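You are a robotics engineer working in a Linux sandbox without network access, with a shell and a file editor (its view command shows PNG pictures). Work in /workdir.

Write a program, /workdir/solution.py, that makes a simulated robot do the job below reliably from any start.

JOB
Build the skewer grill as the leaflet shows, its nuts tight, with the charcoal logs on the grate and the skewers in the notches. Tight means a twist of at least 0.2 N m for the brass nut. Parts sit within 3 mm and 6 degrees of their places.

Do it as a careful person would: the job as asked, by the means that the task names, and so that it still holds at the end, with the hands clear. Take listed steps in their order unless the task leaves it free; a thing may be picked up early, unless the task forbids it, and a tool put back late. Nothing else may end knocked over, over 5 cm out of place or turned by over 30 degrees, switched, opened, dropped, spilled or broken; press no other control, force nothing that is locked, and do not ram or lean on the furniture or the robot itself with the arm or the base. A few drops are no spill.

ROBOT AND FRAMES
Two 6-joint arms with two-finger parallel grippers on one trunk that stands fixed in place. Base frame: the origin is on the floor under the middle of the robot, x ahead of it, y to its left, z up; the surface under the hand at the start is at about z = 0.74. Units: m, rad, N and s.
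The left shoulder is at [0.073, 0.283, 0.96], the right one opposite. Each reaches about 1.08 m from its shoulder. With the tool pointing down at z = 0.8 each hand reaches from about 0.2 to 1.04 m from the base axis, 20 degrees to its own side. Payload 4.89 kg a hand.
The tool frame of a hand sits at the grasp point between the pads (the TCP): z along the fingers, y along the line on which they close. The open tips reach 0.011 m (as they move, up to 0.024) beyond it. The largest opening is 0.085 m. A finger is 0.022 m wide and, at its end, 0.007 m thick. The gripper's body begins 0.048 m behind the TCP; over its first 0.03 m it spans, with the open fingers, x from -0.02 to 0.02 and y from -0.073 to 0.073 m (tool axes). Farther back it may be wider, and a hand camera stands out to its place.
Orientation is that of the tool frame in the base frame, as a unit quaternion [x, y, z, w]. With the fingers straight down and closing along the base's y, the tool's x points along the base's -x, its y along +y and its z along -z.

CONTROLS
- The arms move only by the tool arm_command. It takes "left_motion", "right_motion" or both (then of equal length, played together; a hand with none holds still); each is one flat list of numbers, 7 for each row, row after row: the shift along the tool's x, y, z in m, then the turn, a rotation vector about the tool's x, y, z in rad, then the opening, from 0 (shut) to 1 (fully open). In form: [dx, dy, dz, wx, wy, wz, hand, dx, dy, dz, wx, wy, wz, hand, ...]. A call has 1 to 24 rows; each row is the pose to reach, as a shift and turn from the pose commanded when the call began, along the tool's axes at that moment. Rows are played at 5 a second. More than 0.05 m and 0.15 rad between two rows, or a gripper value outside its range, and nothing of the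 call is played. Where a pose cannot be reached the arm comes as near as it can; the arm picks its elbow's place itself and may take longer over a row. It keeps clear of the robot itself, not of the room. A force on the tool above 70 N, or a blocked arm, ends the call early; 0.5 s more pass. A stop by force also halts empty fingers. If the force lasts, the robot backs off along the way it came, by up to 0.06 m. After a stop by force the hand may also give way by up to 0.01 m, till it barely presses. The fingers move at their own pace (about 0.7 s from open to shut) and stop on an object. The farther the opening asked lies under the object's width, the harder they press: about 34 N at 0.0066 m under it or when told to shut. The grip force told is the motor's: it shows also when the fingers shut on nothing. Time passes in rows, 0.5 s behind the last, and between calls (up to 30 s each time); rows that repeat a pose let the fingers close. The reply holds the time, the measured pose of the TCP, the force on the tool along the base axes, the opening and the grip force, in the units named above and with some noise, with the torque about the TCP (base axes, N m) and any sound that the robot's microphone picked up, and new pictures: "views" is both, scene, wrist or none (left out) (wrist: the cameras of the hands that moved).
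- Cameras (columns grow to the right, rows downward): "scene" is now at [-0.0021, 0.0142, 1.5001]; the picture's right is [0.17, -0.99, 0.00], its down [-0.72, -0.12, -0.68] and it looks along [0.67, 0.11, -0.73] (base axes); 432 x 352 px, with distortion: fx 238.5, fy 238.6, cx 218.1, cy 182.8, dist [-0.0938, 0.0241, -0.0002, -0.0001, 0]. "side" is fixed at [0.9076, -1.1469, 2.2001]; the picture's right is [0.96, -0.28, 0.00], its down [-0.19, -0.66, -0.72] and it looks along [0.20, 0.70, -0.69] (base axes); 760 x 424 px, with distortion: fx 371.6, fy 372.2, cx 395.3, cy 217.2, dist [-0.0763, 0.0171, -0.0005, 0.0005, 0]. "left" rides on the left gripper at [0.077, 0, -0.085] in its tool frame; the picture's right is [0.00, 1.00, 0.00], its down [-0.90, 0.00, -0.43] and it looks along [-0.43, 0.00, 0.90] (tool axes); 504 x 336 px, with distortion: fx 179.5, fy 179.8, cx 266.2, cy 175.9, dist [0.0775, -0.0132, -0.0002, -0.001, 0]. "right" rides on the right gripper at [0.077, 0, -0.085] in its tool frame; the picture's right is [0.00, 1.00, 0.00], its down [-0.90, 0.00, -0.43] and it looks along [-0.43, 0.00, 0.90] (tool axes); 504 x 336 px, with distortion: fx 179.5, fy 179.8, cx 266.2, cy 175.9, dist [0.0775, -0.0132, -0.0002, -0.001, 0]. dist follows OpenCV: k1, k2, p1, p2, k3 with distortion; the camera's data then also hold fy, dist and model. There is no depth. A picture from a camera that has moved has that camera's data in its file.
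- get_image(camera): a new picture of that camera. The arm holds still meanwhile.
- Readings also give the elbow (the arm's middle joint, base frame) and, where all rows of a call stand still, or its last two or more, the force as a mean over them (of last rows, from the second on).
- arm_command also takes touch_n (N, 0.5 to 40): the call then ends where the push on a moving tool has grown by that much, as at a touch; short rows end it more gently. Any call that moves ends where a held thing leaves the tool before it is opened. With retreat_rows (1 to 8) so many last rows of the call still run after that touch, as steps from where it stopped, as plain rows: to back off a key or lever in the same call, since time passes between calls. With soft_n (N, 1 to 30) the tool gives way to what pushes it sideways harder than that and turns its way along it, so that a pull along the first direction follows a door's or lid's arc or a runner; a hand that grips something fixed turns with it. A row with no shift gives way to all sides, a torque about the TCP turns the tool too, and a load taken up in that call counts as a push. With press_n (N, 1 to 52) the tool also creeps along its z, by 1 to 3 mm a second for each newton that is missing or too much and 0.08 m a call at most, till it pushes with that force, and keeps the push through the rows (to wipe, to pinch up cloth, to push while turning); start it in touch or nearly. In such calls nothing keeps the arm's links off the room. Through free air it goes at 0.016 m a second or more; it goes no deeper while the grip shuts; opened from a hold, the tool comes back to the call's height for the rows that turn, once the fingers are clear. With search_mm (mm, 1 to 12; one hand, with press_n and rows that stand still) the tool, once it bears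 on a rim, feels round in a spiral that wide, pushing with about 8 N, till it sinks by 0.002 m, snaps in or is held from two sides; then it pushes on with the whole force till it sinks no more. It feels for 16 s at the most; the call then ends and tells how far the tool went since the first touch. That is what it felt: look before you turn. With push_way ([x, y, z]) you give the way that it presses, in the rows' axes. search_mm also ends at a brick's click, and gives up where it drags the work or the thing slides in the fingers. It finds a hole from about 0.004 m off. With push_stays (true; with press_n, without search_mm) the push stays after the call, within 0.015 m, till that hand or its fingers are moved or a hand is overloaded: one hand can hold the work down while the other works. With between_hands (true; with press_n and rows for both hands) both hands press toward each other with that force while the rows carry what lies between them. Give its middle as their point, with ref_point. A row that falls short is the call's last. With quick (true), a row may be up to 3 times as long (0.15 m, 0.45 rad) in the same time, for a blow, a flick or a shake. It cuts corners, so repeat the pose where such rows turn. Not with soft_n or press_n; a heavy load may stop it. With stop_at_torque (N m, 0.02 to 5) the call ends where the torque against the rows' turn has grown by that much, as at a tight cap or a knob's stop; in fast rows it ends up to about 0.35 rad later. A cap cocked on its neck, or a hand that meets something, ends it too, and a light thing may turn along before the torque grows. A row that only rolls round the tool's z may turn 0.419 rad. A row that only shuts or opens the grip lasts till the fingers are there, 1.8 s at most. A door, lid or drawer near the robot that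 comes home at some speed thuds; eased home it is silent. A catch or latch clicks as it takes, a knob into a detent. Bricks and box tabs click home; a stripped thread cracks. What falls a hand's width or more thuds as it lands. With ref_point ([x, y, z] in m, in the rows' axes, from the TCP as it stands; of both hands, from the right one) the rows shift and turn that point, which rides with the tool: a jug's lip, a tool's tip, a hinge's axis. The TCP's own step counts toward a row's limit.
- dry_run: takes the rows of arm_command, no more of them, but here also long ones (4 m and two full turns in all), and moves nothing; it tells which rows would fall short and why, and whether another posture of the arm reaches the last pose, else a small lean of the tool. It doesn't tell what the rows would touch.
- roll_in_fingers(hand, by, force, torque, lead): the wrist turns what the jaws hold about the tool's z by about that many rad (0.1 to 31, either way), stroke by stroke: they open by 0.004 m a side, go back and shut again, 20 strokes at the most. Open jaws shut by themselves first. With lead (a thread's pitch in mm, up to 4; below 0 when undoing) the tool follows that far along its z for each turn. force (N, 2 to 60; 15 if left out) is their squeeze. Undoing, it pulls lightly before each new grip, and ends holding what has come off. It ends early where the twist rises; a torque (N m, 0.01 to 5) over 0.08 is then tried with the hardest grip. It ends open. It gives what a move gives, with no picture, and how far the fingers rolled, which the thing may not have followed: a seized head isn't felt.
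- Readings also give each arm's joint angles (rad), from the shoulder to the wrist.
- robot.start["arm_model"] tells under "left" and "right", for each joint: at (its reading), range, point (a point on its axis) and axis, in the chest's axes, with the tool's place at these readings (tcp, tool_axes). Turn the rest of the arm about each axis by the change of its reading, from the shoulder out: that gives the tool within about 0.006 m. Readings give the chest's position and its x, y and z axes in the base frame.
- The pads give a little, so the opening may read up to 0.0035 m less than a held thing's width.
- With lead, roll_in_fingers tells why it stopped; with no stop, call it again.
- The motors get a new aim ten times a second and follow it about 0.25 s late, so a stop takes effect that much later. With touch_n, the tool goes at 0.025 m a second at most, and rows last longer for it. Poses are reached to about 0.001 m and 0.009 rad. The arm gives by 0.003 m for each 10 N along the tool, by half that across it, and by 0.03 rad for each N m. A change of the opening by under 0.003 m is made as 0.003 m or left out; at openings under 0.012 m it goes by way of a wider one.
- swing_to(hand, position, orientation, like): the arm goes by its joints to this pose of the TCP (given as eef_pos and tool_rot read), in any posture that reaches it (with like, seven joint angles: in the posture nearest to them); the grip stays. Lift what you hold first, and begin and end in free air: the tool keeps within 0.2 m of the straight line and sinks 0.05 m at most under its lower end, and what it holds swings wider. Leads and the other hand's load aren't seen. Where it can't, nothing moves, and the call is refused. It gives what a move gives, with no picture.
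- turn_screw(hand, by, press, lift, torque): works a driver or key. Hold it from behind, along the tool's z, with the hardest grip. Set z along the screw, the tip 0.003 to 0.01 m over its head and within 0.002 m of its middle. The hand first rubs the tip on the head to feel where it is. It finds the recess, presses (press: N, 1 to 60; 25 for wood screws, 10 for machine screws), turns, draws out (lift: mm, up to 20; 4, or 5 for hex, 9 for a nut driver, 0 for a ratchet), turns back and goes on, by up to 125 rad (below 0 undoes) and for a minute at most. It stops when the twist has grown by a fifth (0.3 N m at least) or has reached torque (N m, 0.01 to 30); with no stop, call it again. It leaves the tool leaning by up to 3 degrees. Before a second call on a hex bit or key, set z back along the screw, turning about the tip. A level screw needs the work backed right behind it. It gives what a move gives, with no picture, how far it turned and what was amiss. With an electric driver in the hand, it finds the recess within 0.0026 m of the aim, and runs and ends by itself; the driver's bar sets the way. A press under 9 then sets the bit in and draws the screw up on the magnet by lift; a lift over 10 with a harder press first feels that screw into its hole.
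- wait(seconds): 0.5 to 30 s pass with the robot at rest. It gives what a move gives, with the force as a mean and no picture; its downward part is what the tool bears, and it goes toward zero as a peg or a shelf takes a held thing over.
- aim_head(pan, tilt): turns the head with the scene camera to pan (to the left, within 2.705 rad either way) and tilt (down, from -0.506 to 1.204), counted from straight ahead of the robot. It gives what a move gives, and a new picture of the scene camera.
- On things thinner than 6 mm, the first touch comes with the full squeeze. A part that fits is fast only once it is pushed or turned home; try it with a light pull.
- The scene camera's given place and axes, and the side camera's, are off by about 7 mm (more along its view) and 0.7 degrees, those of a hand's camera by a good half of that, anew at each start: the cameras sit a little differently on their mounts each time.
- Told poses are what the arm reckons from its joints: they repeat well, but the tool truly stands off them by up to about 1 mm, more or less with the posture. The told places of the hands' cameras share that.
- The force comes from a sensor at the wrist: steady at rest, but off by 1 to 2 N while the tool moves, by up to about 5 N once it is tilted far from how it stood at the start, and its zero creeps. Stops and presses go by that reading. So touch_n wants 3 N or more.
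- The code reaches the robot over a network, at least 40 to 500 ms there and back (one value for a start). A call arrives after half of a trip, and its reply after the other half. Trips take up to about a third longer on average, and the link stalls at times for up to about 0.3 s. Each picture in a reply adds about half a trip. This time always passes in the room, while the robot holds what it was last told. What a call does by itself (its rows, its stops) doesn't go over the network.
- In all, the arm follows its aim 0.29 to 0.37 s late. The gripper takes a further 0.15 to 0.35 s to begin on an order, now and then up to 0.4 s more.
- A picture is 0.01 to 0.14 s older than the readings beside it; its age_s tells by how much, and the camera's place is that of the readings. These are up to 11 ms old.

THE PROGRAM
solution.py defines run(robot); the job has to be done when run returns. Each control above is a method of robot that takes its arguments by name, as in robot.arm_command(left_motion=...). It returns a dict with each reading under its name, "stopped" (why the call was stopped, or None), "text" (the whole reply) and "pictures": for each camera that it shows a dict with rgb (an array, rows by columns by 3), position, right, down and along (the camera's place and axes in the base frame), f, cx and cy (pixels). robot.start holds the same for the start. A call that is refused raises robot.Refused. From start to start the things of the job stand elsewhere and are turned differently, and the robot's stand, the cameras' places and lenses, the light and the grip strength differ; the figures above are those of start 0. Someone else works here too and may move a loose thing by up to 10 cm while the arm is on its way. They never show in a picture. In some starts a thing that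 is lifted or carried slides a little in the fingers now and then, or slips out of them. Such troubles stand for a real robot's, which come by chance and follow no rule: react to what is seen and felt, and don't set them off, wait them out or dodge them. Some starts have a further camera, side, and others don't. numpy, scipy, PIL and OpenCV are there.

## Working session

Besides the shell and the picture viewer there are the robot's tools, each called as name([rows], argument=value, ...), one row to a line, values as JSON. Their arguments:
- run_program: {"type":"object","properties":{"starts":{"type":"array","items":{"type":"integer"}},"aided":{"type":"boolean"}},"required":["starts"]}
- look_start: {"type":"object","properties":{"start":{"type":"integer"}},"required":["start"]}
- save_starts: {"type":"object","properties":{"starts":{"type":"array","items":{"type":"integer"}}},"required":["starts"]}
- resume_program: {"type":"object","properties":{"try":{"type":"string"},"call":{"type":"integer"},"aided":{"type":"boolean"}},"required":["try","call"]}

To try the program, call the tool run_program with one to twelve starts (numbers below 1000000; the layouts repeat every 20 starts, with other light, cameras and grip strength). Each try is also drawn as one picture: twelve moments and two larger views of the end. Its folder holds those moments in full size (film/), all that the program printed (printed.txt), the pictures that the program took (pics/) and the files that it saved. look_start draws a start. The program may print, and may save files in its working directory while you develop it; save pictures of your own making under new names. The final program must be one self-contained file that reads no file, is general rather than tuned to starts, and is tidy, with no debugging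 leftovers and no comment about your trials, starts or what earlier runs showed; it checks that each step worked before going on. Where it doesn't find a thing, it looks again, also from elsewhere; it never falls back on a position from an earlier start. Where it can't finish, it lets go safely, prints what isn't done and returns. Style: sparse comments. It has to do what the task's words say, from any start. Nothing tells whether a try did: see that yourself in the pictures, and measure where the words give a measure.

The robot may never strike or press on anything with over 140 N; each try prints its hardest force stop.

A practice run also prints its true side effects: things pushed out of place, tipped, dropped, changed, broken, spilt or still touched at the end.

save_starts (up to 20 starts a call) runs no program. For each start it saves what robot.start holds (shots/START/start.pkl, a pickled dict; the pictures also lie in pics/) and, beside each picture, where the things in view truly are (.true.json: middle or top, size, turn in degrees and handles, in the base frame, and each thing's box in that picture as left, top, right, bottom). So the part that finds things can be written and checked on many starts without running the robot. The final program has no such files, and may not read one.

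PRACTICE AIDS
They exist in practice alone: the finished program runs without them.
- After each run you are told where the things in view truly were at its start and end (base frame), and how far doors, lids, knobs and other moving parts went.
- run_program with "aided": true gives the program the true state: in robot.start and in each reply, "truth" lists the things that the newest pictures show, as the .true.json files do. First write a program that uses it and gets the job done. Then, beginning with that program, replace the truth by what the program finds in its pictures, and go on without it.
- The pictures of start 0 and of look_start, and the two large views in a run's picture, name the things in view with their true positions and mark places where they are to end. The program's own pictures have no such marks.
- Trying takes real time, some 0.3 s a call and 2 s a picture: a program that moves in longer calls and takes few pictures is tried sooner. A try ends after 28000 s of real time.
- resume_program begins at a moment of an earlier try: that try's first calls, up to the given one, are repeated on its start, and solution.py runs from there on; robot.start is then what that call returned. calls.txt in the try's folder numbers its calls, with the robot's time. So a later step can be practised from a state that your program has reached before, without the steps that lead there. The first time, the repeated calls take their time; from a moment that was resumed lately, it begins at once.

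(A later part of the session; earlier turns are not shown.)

```bash
cd /workdir && cat src/50_job.py
```

```text
# ---------------------------------------------------------------- the job

# Where the parts go, in the leaflet's order and the frame's own axes: mm and a turn.
PLACES = {
    'grate': [(0, 0, FLOOR, 0)],
    'log': [(u, 0, FLOOR + 18, 0) for u in (0, -70.5, 70.5)],
    'long brick': [(u, v, FLOOR, 0) for u in (-63.4, 63.4) for v in (-STUD_V, STUD_V)],
    'short brick': [(u, 0, FLOOR, QUARTER) for u in (-STUD_U, STUD_U)],
    'rail': [(0, v, POST, 0) for v in (-STUD_V, STUD_V)],
    'nut': [(u, v, POST + 5, 0) for u, v in ((STUD_U, STUD_V), (-STUD_U, -STUD_V), (STUD_U, -STUD_V), (-STUD_U, STUD_V))],
    'skewer': [(u, 0, POST + 2, QUARTER) for u in NOTCHES],
}

# Heights over its seat at which a part meets its guides, under which it has gone in, and at which the fingers
# have to stop; then the shift allowed: mm.
Fit = collections.namedtuple('Fit', 'entry inside stop play')
FITS = {kind: Fit(*np.array(mm) * MM) for kind, mm in {
    'grate': (9, 6, 4.5, 4), 'log': (2, 4, 0, 2.3), 'long brick': (60, 8, 0, 4), 'short brick': (60, 8, 0, 4),
    'rail': (17, 6, 0, 4), 'nut': (12, 9, 0, 4), 'skewer': (10, 4, 0, 2.8)}.items()}

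SURVEY = [(0.52, 0.15, 0, 0), (0.72, 0.15, 0, 0), (0.80, 0.38, 50, 10), (0.76, 0.58, -50, 0),
          (0.60, 0.40, -100, 15), (0.50, 0.55, -20, -10), (0.60, 0.42, 80, 10), (0.66, 0.36, 0, 20)]
HIGH = 1.05
CLEAR = TABLE + 0.135
TIGHT = 0.26
STEPS = 80

NEAR_FRAME = leeway(5, 5, 0.3, 1e-4, 1e-4, 0.03)
SEATED = leeway(5, 5, 0.2, 0.002, 0.002, 0.1)

# Where a part that did not go in is tried next: along and across it in mm, and a turn.
TRIALS = [(0, 0, 0), (0, 0, 0), (1.2, 0, 0), (-1.2, 0, 0), (0, 1.2, 0), (0, -1.2, 0), (0, 0, 0.008), (0, 0, -0.008)]


def seat_of(place):
    return pose(np.array(place[:3]) * MM, place[3])


class Job:
    def __init__(self, robot):
        self.robot = robot
        self.arms = [Arm(robot, 'left'), Arm(robot, 'right')]
        self.fixtures, self.loose, self.placed = {}, [], {}
        self.table = self.frame_began = None
        self.active, self.failures = self.arms[0], []

    @property
    def frame(self):
        return self.fixtures['frame']

    def scene(self, *without):
        things = [*self.fixtures.values(), *self.loose, *self.placed.values()] + [arm.held for arm in self.arms if arm.held]
        return [t for t in things if t not in without]

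    def open_places(self, kind):
        return [place for place in PLACES[kind] if (kind, place) not in self.placed]

    def missing(self, kind):
        return len(self.open_places(kind)) - sum(t.kind == kind for t in self.loose)

    def next_kind(self):
        return next((kind for kind in PLACES if self.open_places(kind)), None)

    def on_frame(self, part):
        return clearance(part.shape, part.T, [self.frame, *self.placed.values()]) < 0.004 or within(self.frame.footprint(), part.middle[:2])

    # -------- getting about

    @staticmethod
    def parking(arm):
        return tool_pose((0.45, 0.6 * arm.sign, 1.1), 0)

    def park(self, arm):
        if np.linalg.norm(arm.T[:3, 3] - self.parking(arm)[:3, 3]) > 0.02:
            arm.move(*self.route(arm, self.parking(arm)))

    def route(self, arm, goal):
        """Up, across and down to the goal, round the leaflet if it is in the way."""
        carried = [(gripper(arm.opening), np.eye(4))] + [(arm.held.shape, arm.hold) for _ in [0] if arm.held]
        things, best = self.scene(arm.held), None
        hang = max(T[2, 3] - shape.lowest(T @ at) for shape, at in carried for T in (arm.T, goal))
        for lift, back in ((0, 0), (0, 0.1), (0.05, 0), (0, 0.2), (0.05, 0.2), (0, 0.3), (0.17, 0)):
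            way = [raised(T, max(0, CLEAR + hang + lift - T[2, 3])) for T in (arm.T, goal)]
            if back:
                x = max(way[0][0, 3], way[1][0, 3]) - back
                way[1:1] = [pose((min(0, x - T[0, 3]), 0, 0)) @ T for T in way]
            poses = [T for A, B in zip(way, way[1:]) for T in arm.line(A, B)]
            gap = min(clearance(shape, T @ at, things) for shape, at in carried for T in poses)
            worth = min(gap, 0.015) - 0.1 * max(0, arm.strain(*poses) - 1)
            if best is None or worth > best[0] + 0.002:
                best = worth, way
            if worth >= 0.015:
                break
        way = [arm.T] + best[1]
        return [B for A, B in zip(way, way[1:]) if not np.allclose(A, B, atol=1e-3) and not np.allclose(B, goal, atol=1e-3)] + [goal]

    def travel(self, arm, goal, **options):
        for other in self.arms:
            if other is not arm:
                self.park(other)
        self.active = arm
        if 'grip' in options and arm.T[2, 3] < CLEAR - 0.005:
            arm.move(raised(arm.T, CLEAR - arm.T[2, 3]))
        arm.move(*self.route(arm, goal), **options)

    # -------- looking

    def look_everywhere(self):
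        left, right = self.arms
        if self.fixtures:
            self.park(self.active)
        play({arm: arm.path([tool_pose((*arm.T[:2, 3], HIGH + 0.03), 0)]) for arm in self.arms})
        views = []
        for x, y, yaw, pitch in SURVEY:
            goal = pose((x, y, HIGH), np.radians(yaw), np.radians(pitch)) @ DOWN
            play({left: left.path([goal]), right: right.path([pose((0, -0.62, 0)) @ goal])}, look=True)
            views += [arm.view for arm in self.arms]
        play({arm: arm.path([self.parking(arm)]) for arm in self.arms})
        return views, WORKTOP

    def look_round(self, spot):
        """Three pictures of a spot, from a little way off to three sides."""
        def poses(arm):
            heading = arm.posture(tool_pose((*spot, 0.97), 0))[0]
            goals = [pose((*spot, 0.97), heading + turn) @ pose((0.01, 0, 0)) @ DOWN for turn in (-1.8, 0, 1.8)]
            return [self.drawn_in(arm, goal) for goal in goals]

        arm = min(self.arms, key=lambda a: a.strain(tool_pose((*spot, 0.97), 0)) + 0.5 * (a is not self.active))
        views = []
        for goal in poses(arm)[::1 if arm.posture(arm.T)[2] < 0 else -1]:
            self.travel(arm, goal, look=True, grip=STROKE)
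            views.append(arm.view)
        return views, (spot[0] - 0.22, spot[0] + 0.22, spot[1] - 0.22, spot[1] + 0.22)

    def drawn_in(self, arm, goal):
        """The goal, moved toward the robot as far as reach and the leaflet call for."""
        back = unit((arm.base - goal[:3, 3]) * (1, 1, 0))
        for _ in range(15):
            if arm.posture(goal)[1] > 0.79 or clearance(gripper(STROKE), goal, self.fixtures.values()) < 0.02:
                goal = pose(0.02 * back) @ goal
        return goal

    def survey(self):
        views, area = self.look_everywhere()
        self.table = table_outline(views)
        rough = []
        for kind in ('leaflet', 'frame', 'board', 'grate', 'rail', 'short brick', 'long brick', 'log'):
            rough += guesses(kind, len(PLACES.get(kind, [0])), views, rough, self.table)
        fit([t for t in rough if t.kind not in ('grate', 'board')], views, rough, cameras=[arm.camera for arm in self.arms],
            reaches=(6, 6, 5, 5, 4, 4, 3, 3, 2, 2, 1.5, 1))
        for kind in ('leaflet', 'frame', 'board'):
            self.find_fixture(kind, views, area)
        if 'frame' not in self.fixtures:
            raise Stuck('the frame is not in sight')
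        for kind in ('grate', 'rail', 'short brick', 'long brick', 'log', 'skewer', 'nut'):
            count = len(PLACES[kind])
            for part in confirmed(guesses(kind, count + 2, views, self.scene(), self.table), count, views, self.scene(), self.table):
                self.admit(part, views)
        self.frame_began = self.frame.T[:3, 3]
        for arm in self.arms:
            self.calibrate(arm, [v for v in views if v.camera is arm.camera])
        skewers = [t for t in self.loose if t.kind == 'skewer']
        if skewers:
            views += self.look_round(np.mean([t.middle[:2] for t in skewers], axis=0))[0]
        for skewer in skewers:
            fit([skewer], views[-3:], self.scene(), reaches=ROUGH)
            find_point(skewer, views, self.scene())

    def calibrate(self, arm, views):
        """Finds how a hand camera sits, from close pictures of the frame with the wrist turned five ways."""
        spot = (*self.frame.T[:2, 3] + (-0.03, 0.09 * arm.sign), 0.92)
        for turn in (2.6, 1.3, 0, -1.3, -2.6):
            self.travel(arm, self.drawn_in(arm, tool_pose(spot, arm.posture(tool_pose(spot, 0))[0] + turn)), look=True)
            views.append(arm.view)
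        steady = [t for t in self.scene() if t.kind in ('frame', 'long brick', 'short brick', 'rail', 'log')]
        fit(steady, views, self.scene(), cameras=[arm.camera], reaches=(3, 2, 2, 1.5, 1, 1, 1, 1))
        note('camera', arm.side, untwist(arm.camera.error) * 1000, 'frame', self.frame.T[:2, 3] * 1000)  #DBG

    def take_stock(self, views, area):
        """Checks what is believed to lie in an area against new pictures, and looks there for what is missing."""
        def in_area(xy, margin=0.0):
            return (xy > np.add(area[::2], margin)).all(-1) & (xy < np.add(area[1::2], -margin)).all(-1)

        def stays(thing):
            if not in_area(thing.middle[:2], 0.03):
                return True
            if thing is self.frame:
                return self.frame_stays(nearest_views(views, thing))
            began = thing.T
            score = settle(thing, nearest_views(views, thing), self.scene(), level_leeway(thing), ROUGH)
            note('    stays', thing.kind, untwist(inv(began) @ thing.T) * 1000, score)  #DBG
            if score is None or score < 0.6:
                thing.T = began
            return score is None or score >= 0.4

        def gather():
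            for kind in PLACES:
                while self.missing(kind) > 0:
                    part = hunt(kind, views, self.scene(), self.table, lambda xy: in_area(xy) & within(self.table, xy, 0.005))
                    if part is None:
                        break
                    self.admit(part, views)

        for kind in ('leaflet', 'frame', 'board'):
            if kind not in self.fixtures or not stays(self.fixtures[kind]):
                self.find_fixture(kind, views, area)
        gather()
        before = self.scene()
        self.loose = [t for t in self.loose if stays(t)]
        if area is not WORKTOP and in_area(self.frame.middle[:2], 0.18):
            self.inspect(views)
        if self.scene() != before:
            gather()

    def admit(self, part, views):
        """Lists a part that has been found: as placed if it sits in an open place, else as loose."""
        if part.kind == 'skewer':
            find_point(part, views, self.scene())
        place = next((place for place in self.open_places(part.kind) if part.kind != 'nut' and self.sits(part, place)), None)
        if place:
            self.placed[part.kind, place] = part
        else:
            self.loose.append(part)

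    def find_fixture(self, kind, views, area):
        old = self.fixtures.get(kind)
        known = [t for t in self.fixtures.values() if t is not old]
        for new in confirmed(guesses(kind, 3, views, known, self.table, area), 1, views, known, self.table):
            self.fixtures[kind] = new
            if old and kind == 'frame':
                new.T = max((new.T @ turn for turn in turns_of(kind)), key=lambda T: T[:3, 0] @ old.T[:3, 0])
                self.carry_placed(old.T)

    def carry_placed(self, frame_was):
        for part in self.placed.values():
            part.T = self.frame.T @ inv(frame_was) @ part.T

    def uncovered(self):
        """The kinds whose placed parts can still be taken out again."""
        kinds = {kind for kind, _ in self.placed}
        covers = {'grate': 'log', 'log': 'skewer', 'long brick': 'rail', 'short brick': 'rail', 'rail': 'nut', 'nut': 'nut'}
        return [kind for kind in kinds if covers.get(kind) not in kinds]

    def seats(self, part, place):
        """The ways round in which a part may sit, in the frame's axes; the skewers all point the same way."""
        seats = [seat_of(place) @ turn for turn in turns_of(part.kind)]
        skewers = [t for t in self.placed.values() if t.kind == part.kind == 'skewer' and t is not part]
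        return [T for T in seats if all((self.frame.T @ T)[:3, 0] @ t.T[:3, 0] > 0 for t in skewers[:1])]

    def nearest_seat(self, part, place):
        return max((self.frame.T @ seat for seat in self.seats(part, place)), key=lambda T: T[:3, 0] @ part.T[:3, 0])

    def misfit(self, part, place):
        """A part's shift and turn from its place."""
        return untwist(inv(self.nearest_seat(part, place)) @ part.T) * (1, 1, 1, part.kind != 'skewer', 1, part.kind != 'nut')

    def sits(self, part, place):
        off, fit_ = self.misfit(part, place), FITS[part.kind]
        return np.hypot(*off[:2]) < fit_.play and abs(off[2]) < min(fit_.inside, 0.004) and abs(off[3:]).max() < 0.08

    def inspect(self, views):
        """Placed parts that are not seen in their places count as missing. A fit from afar has to be clearly the better one."""
        for (kind, place), part in list(self.placed.items()):
            if kind in self.uncovered():
                part.T = seat = self.nearest_seat(part, place)
                near = settle(part, views, self.scene(), SEATED, FINE[4:]), part.T
                part.T = seat
                fit([part], views, self.scene(), SEATED, ROUGH)
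                score = settle(part, views, self.scene(), SEATED)
                if near[0] is not None and near[0] > (score or 0) - 0.035:
                    score, part.T = near
                note('  sits', kind, place[:2], self.misfit(part, place) * 1000, score)  #DBG
                if score is not None and (score < 0.5 or not self.sits(part, place)):
                    note('UNPLACED', kind, place)  #DBG
                    del self.placed[kind, place]

    def frame_stays(self, views):
        """Fits the frame, together with the finished steps that give good edges. Tells whether it was there."""
        frame, began = self.frame, self.frame.T
        seats = {part: inv(began) @ part.T for part in self.placed.values()}
        riders = [t for t in seats if t.kind in ('grate', 'long brick', 'short brick', 'rail') and not self.open_places(t.kind)]

        def put_at(T):
            frame.T = T
            for part, seat in seats.items():
                part.T = T @ seat

        def fit_from(shift, reaches):
            put_at(pose((*began[:2, 3], TABLE), yaw_of(began)) @ pose(shift))
            fit([frame], views, self.scene(), NEAR_FRAME, reaches, riders=riders)
            put_at(frame.T)
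            return evidence([frame, *riders], views, self.scene()), frame.T

        score, found = fit_from((0, 0, 0), FINE)
        for way, far in itertools.product(fan(X, Y, 8), (0.006, 0.014)):
            if score is not None and score < 0.68:
                other = fit_from(way * far, ROUGH)
                if (other[0] or 0) > score + 0.1:
                    score, found = other
< truncated lines 302-448 >
...   return self.slide(part, [self.nearest_seat(part, place) for place in near]) or self.make_way(part)
        note('choose', kind, part.T[:2, 3] * 1000, place[:2], cost, take.arm.side, 'lean', round(np.degrees(angle_between(-take.grasp.T[:3, 2], Z))), 'gcost', take.grasp.cost, 'open', take.opening * 1000, 'roll', untwist(take.approach @ inv(take.grasp.T))[3])  #DBG
        self.take(part, take)
        self.put(take.arm, place, seat)

    def make_way(self, part, *keep_clear):
        """Brings a part out onto the open table, or else a neighbour that hems it in."""
        gaps = {t: clearance(part.shape, part.T, [t], 0.1) for t in self.loose if t is not part}
        round_it = Thing('board', pose((*part.middle[:2], TABLE)))
        for thing in [part] + [t for t in sorted(gaps, key=gaps.get)[:2] if gaps[t] < 0.06]:
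            if self.set_aside(thing, keep_clear + (round_it,) * (thing is not part)) or self.slide(thing, self.ways_out(thing, keep_clear)):
                return
        raise Stuck(f'a {part.kind} lies where no hand can take it')

    def set_aside(self, part, keep_clear):
        takes = self.upright_takes(part) or self.ways_to_take(part, any_grasps(part))
        ways = [(take, *self.resting_place(take.arm, part, take.grasp.T, take.grasp.width, keep_clear)) for take in takes[:8]]
        take, cost, goal = min(ways, key=lambda way: way[0].cost + way[1], default=(None, None, None))
        if goal is not None:
            note('shift', part.kind, part.middle * 1000, 'up', part.T[2, :3] * 100, 'to', goal[:3, 3] * 1000, goal[2, :3] * 100, take.cost, cost, take.arm.side, 'w', take.grasp.width * 1000, take.opening * 1000, 'tool', (part.T @ take.approach)[:3, 2] * 100)  #DBG
            self.take(part, take)
            self.lay_down(take.arm, goal)
            self.search(apply(goal, part.shape.middle)[:2])
        return goal is not None

    def ways_out(self, part, keep_clear):
        """The poses to which a part can be slid along the table, the least crowded first."""
        others = [t for t in self.scene(part) + list(keep_clear) if t.top > part.bottom + 0.002]
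        least, rated = min(clearance(part.shape, part.T, others), 0.002) - 0.001, []
        for way, far in itertools.product(fan(X, Y, 12), (0.04, 0.07)):
            path = [pose(way * far * share) @ part.T for share in (0.1, 0.3, 0.6, 1)]
            gaps = [clearance(part.shape, T, others, 0.06) for T in path]
            if min(gaps) > least and gaps[-1] > gaps[0] + 0.01 and within(self.table, apply(path[-1], part.shape.middle)[:2], 0.04):
                rated.append((gaps[-1] - 0.1 * far, path[-1]))
        return [goal for _, goal in sorted(rated, key=lambda pair: -pair[0]) if part.bottom < TABLE + 0.012]

    def slide(self, part, goals):
        """Drags a part, with the shut fingertips on its top, to the first goal that leaves the hand room. Tells whether one did."""
        for goal in goals * (part.kind != 'skewer'):
            for touch in fingertip_places(part, goal, self.failures):
                tools = [part.T @ touch, goal @ touch]
                arm = min(self.arms, key=lambda arm: arm.strain(*tools))
                path = [tools[0] @ pose((0, 0, -back)) for back in (0.001, 0.02, 0.06)] + [goal @ touch @ pose((0, 0, -back)) for back in (0.001, 0.03)]
                if arm.strain(*path) < 1 and hand_gap(path[0], 0, [part]) > 0 and all(hand_gap(T, 0, self.scene(part)) > 0.002 for T in path):
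                    note('slide', part.kind, part.middle * 1000, 'up', part.T[2, :3] * 100, 'by', untwist(inv(part.T) @ goal) * 1000, arm.side, 'at', touch[:3, 3] * 1000, 'tool', tools[0][:3, 2] * 100, tools[0][:3, 1] * 100)  #DBG
                    self.drag(arm, part, touch, goal)
                    return True
        return False

    def pull_needed(self):
        """The least pull on the empty frame, in its own axes, that brings all four studs within easy reach."""
        def worst(pull):
            tools = [self.frame.T @ pose(pull) @ seat_of(place) @ pinch(0, 25, 3, 0) for place in PLACES['nut']]
            return max(min(arm.posture(raised(tool, 0.017))[1] for arm in self.arms) for tool in tools)

        pulls = [np.array(way) * d for d in np.arange(0, 0.043, 0.003) for way in ((1, 0, 0), (-1, 0, 0), (0, 1, 0), (0, -1, 0))]
        allowed = [pull for pull in pulls if np.linalg.norm(apply(self.frame.T, pull) - self.frame_began) < 0.043]
        if worst((0, 0, 0)) < 0.802 or not allowed:
            return None
        pull = min(allowed, key=lambda pull: max(worst(pull), 0.79) + 0.01 * np.linalg.norm(pull))
        return pull if np.linalg.norm(pull) > 0.005 else None

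    def draw_frame_near(self, pull):
        """Clears the way, then hooks the shut fingers behind the kerb and draws the frame along the table."""
        moved = Thing('frame', self.frame.T @ pose(pull))
        for thing in self.loose:
            if clearance(thing.shape, thing.T, [moved], 0.1) < min(0.025, clearance(thing.shape, thing.T, [self.frame], 0.1) - 0.005):
                return self.make_way(thing, moved)
        way = unit(pull)
        start = way * (0.099, 0.0155, 0) + (0, 0, (FLOOR + 2.5) * MM + tip_reach(0))
        hooks = [pose(start, np.arctan2(way[1], way[0]) + turn) @ DOWN for turn in (0, np.pi)]
        arm, hook = min(itertools.product(self.arms, hooks), key=lambda pair: pair[0].effort(self.frame.T @ pair[1], 0.08))
        note('pull', pull * 1000, arm.side)  #DBG
        self.travel(arm, raised(self.frame.T @ hook, 0.08), look=True, grip=0)
        self.sight_frame(arm)
        arm.move(raised(self.frame.T @ hook, 0.015), step=0.02)
        if not arm.feel(self.frame.T @ hook, 5):
            arm.feel(self.frame.T @ pose(pull + 0.006 * way) @ hook, 40)
            note('  pulled', arm.stopped, arm.force)  #DBG
            arm.move(pose(-0.006 * self.frame.T[:3, :3] @ way) @ arm.T)
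            self.frame.T = self.frame.T @ pose(way * (way @ apply(inv(self.frame.T), arm.T[:3, 3]) - way @ start))
        self.take_stock(*self.look_round(self.frame.T[:2, 3]))

    # -------- taking and putting

    def take(self, part, take):
        _, arm, grasp, opening, approach = take
        way = pad_axes(part.T @ grasp.T)[:3, 2]

        def tool(height=0.0):
            return pose(height * way / way[2]) @ part.T @ approach

        self.failures.append(tool())
        tips = gripper(grasp.width).lowest(tool())
        low = part.top + 0.015 - tips
        self.travel(arm, tool(max(CLEAR - tips, low + 0.02)), look=True, grip=max(opening, 0.06 * (not self.on_frame(part))))
        self.sight_loose(arm, part)
        if self.on_frame(part):
            low = max(low, TABLE + STUD * MM + 0.01 - tips)
        arm.move(tool(low), look=True, grip=opening)
        self.sight_loose(arm, part, close=True)
        arm.move(tool(low - 0.008))
        if arm.feel(tool(), 6, look=True) and arm.T[2, 3] > tool(0.003)[2, 3]:
            arm.move(tool(low), step=0.02)
            raise Trouble(f'the fingers met something beside the {part.kind}')
        self.sight_loose(arm, part)
        arm.shut = squeeze(part.kind, grasp.width)
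        arm.move(grip=arm.shut, look=True)
        note('  shut', arm.opening * 1000, arm.force, untwist(inv(tool()) @ arm.T) * 1000)  #DBG
        if not max(arm.shut + 0.002, grasp.width - 0.006) < arm.opening < grasp.width + 0.003:
            self.release(arm, opening)
            raise Trouble(f'the fingers did not close on the {part.kind}')
        lift = max(0.03, (TABLE + STUD * MM - part.bottom) * self.on_frame(part))
        part.T = arm.T @ twist(untwist(inv(arm.T) @ tool()) * (1, 0, 1, 0, 1, 0)) @ inv(grasp.T)
        began = part.T  #DBG
        fit([part], [arm.view], self.scene(), leeway(3, 1, 0.1, 5e-4, 1e-3, 0.02, inv(part.T) @ pad_axes(arm.T)), (2, 1.5, 1, 1))
        note('  gripped', untwist(inv(began) @ part.T) * 1000)  #DBG
        self.loose.remove(part)
        arm.held, arm.hold, down = part, inv(arm.T) @ part.T, arm.T
        if arm.feel(raised(down, lift), 15, look=True):
            arm.feel(down, 15)
            self.release(arm)
            raise Trouble(f'the {part.kind} is caught')
        self.sight_held(arm)

    def drag(self, arm, part, touch, goal):
        def backed(tool, back):
            return tool @ pose((0, 0, -back))

        self.failures.append(part.T @ touch)
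        self.travel(arm, backed(part.T @ touch, 0.06), look=True, grip=0)
        self.sight_loose(arm, part)
        arm.move(backed(part.T @ touch, 0.012), step=0.02)
        touched = arm.feel(backed(part.T @ touch, -0.005), 4)
        note('  touch', touched, untwist(inv(part.T @ touch) @ arm.T) * 1000, arm.force)  #DBG
        if touched and np.linalg.norm((arm.T - part.T @ touch)[:3, 3]) < 0.005:
            play({arm: [arm.T] * 4 + arm.path([goal @ inv(part.T) @ arm.T], 0.005)}, press_n=10, push_way=(-arm.T[2, :3]).tolist())
            note('  dragged', arm.stopped, untwist(inv(goal @ touch) @ arm.T) * 1000, arm.force)  #DBG
        arm.move(backed(arm.T, 0.03), step=0.02)
        self.loose.remove(part)
        self.search(apply(goal, part.shape.middle)[:2])

    def release(self, arm, opening=None):
        arm.held = None
        arm.move(grip=opening or arm.opening + 0.008)
        arm.move(pose(pad_axes(arm.T)[:3, 2] * max(0.05, CLEAR - arm.T[2, 3])) @ arm.T, step=0.02)

    def lay_down(self, arm, goal):
        tool = goal @ inv(arm.hold)
        self.travel(arm, raised(tool, 0.1))
        arm.feel(raised(tool, -0.015), 5)
        note('  laid', untwist(inv(goal) @ arm.held.T) * 1000)  #DBG
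        self.release(arm)

    def put(self, arm, place, seat):
        part = arm.held
        entry, inside, _, _ = FITS[part.kind]

        def tool(height, trial=(0, 0, 0)):
            return self.frame.T @ seat @ pose((trial[0] * MM, trial[1] * MM, height), trial[2]) @ inv(arm.hold)

        def sight(knocked=False):
            self.sight_held(arm, knocked)
            self.sight_frame(arm)

        self.travel(arm, tool(max(entry + 0.015, (STUD + 15 - place[2]) * MM)), look=True)
        sight()
        for tried, trial in enumerate(TRIALS):
            arm.move(tool(entry + 0.005), step=0.02, look=True)
            sight(tried > 0)
            arm.home_in(tool(entry + 0.003, trial))
            note('  off', self.misfit(part, place) * 1000, trial)  #DBG
            arm.feel(tool(0 if part.kind == 'skewer' else -0.003, trial), 6)
            off = self.misfit(part, place)
            note('  in', arm.stopped, off * 1000, arm.force)  #DBG
            if off[2] < inside:
                break
        else:
            raise Trouble(f'the {part.kind} does not go into its place')
        if part.kind == 'nut':
            self.screw(arm)
        part.T = self.frame.T @ seat
        self.placed[part.kind, place] = part
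        self.release(arm)

    def screw(self, arm):
        """Runs the nut down till the twist rises, which takes some six turns; else it is taken off again."""
        def turn(way, most, **options):
            rolled = 0
            for _ in range(5):
                rolled += abs(arm.roll(by=way * min(31, most + 1 - rolled), lead=way * 1.0, **options))
                note('  screw', arm.stopped, rolled, arm.T[2, 3] * 1000, arm.force, arm.opening * 1000)  #DBG
                if arm.stopped or rolled > most:
                    break
            return rolled

        rolled = turn(1, 48, torque=TIGHT)
        if rolled > 25 and ('twist' in (arm.stopped or '') or self.stands_twist(arm)):
            return
        turn(-1, rolled + 12)
        if abs(arm.opening - 0.024) < 0.003:
            arm.move(grip=arm.shut)
        else:
            self.release(arm)
        raise Trouble('the nut did not run down its stud')

    @staticmethod
    def stands_twist(arm):
        """Weak fingers can roll round a tight nut without feeling it. Short, slow turns in the full grip tell."""
        spot, wide = arm.T[:3, 3], arm.opening
        for roll in np.arange(8) * 0.1:
            arm.move(tool_pose(spot, arm.posture(arm.T)[0] + roll))
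            arm.move(grip=0)
            play({arm: [arm.T @ pose(yaw=0.008 * k) for k in range(1, 25)]}, stop_at_torque=0.9 * TIGHT)
            tight = 'torque grew' in (arm.stopped or '')
            note('  twist', tight, arm.stopped)  #DBG
            arm.move(grip=wide)
            if tight:
                return True
        return False

    # -------- the whole job

    def recover(self):
        """Frees the hand and looks at what has happened."""
        arm = self.active
        spot = arm.T[:2, 3]
        if arm.held:
            part = arm.held
            goal = self.resting_place(arm, part, inv(arm.hold), arm.opening)[1]
            if goal is None:
                raise Stuck(f'there is no room to set the {part.kind} down')
            self.lay_down(arm, goal)
            self.take_stock(*self.look_round(part.middle[:2]))
        self.search(spot)
        if self.placed and within(self.frame.footprint(), spot, -0.08):
            self.take_stock(*self.look_round(self.frame.T[:2, 3]))

    def build(self):
        self.survey()
        troubled = False
        for _ in range(STEPS):
            kind = self.next_kind()
            try:
                if troubled:
                    self.recover()
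                    troubled = False
                elif kind is None:
                    return
                elif not self.placed and self.pull_needed() is not None and not any(map(self.on_frame, self.loose)):
                    self.draw_frame_near(self.pull_needed())
                elif self.missing(kind) == len(self.open_places(kind)):
                    self.search(self.frame.T[:2, 3])
                    if self.missing(kind) == len(self.open_places(kind)) > 0:
                        raise Stuck(f'a {kind} cannot be found')
                else:
                    self.fetch(kind)
                    if not self.open_places(kind):
                        self.take_stock(*self.look_round(self.frame.T[:2, 3]))
            except (Trouble, self.robot.Refused) as trouble:
                note('TROUBLE', trouble, self.active.T[:3, 3] * 1000)  #DBG
                troubled = True

    def finish(self):
        for arm in sorted(self.arms, key=lambda a: a is not self.active):
            if arm.held:
                arm.feel(raised(arm.T, TABLE - 0.01 - arm.held.shape.lowest(arm.held.T)), 5)
                self.release(arm)
            self.park(arm)


def run(robot):
    job = Job(robot)
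    try:
        job.build()
    except (Stuck, Trouble, robot.Refused) as reason:
        print(f'Stopped: {reason}.')
    try:
        job.finish()
    except (Trouble, robot.Refused) as reason:
        print(f'The arms are not parked: {reason}.')
    left = [f'{len(job.open_places(kind))} x {kind}' for kind in PLACES if job.open_places(kind)]
    print('Not in place: ' + ', '.join(left) + '.' if left else 'The grill is built.')
```

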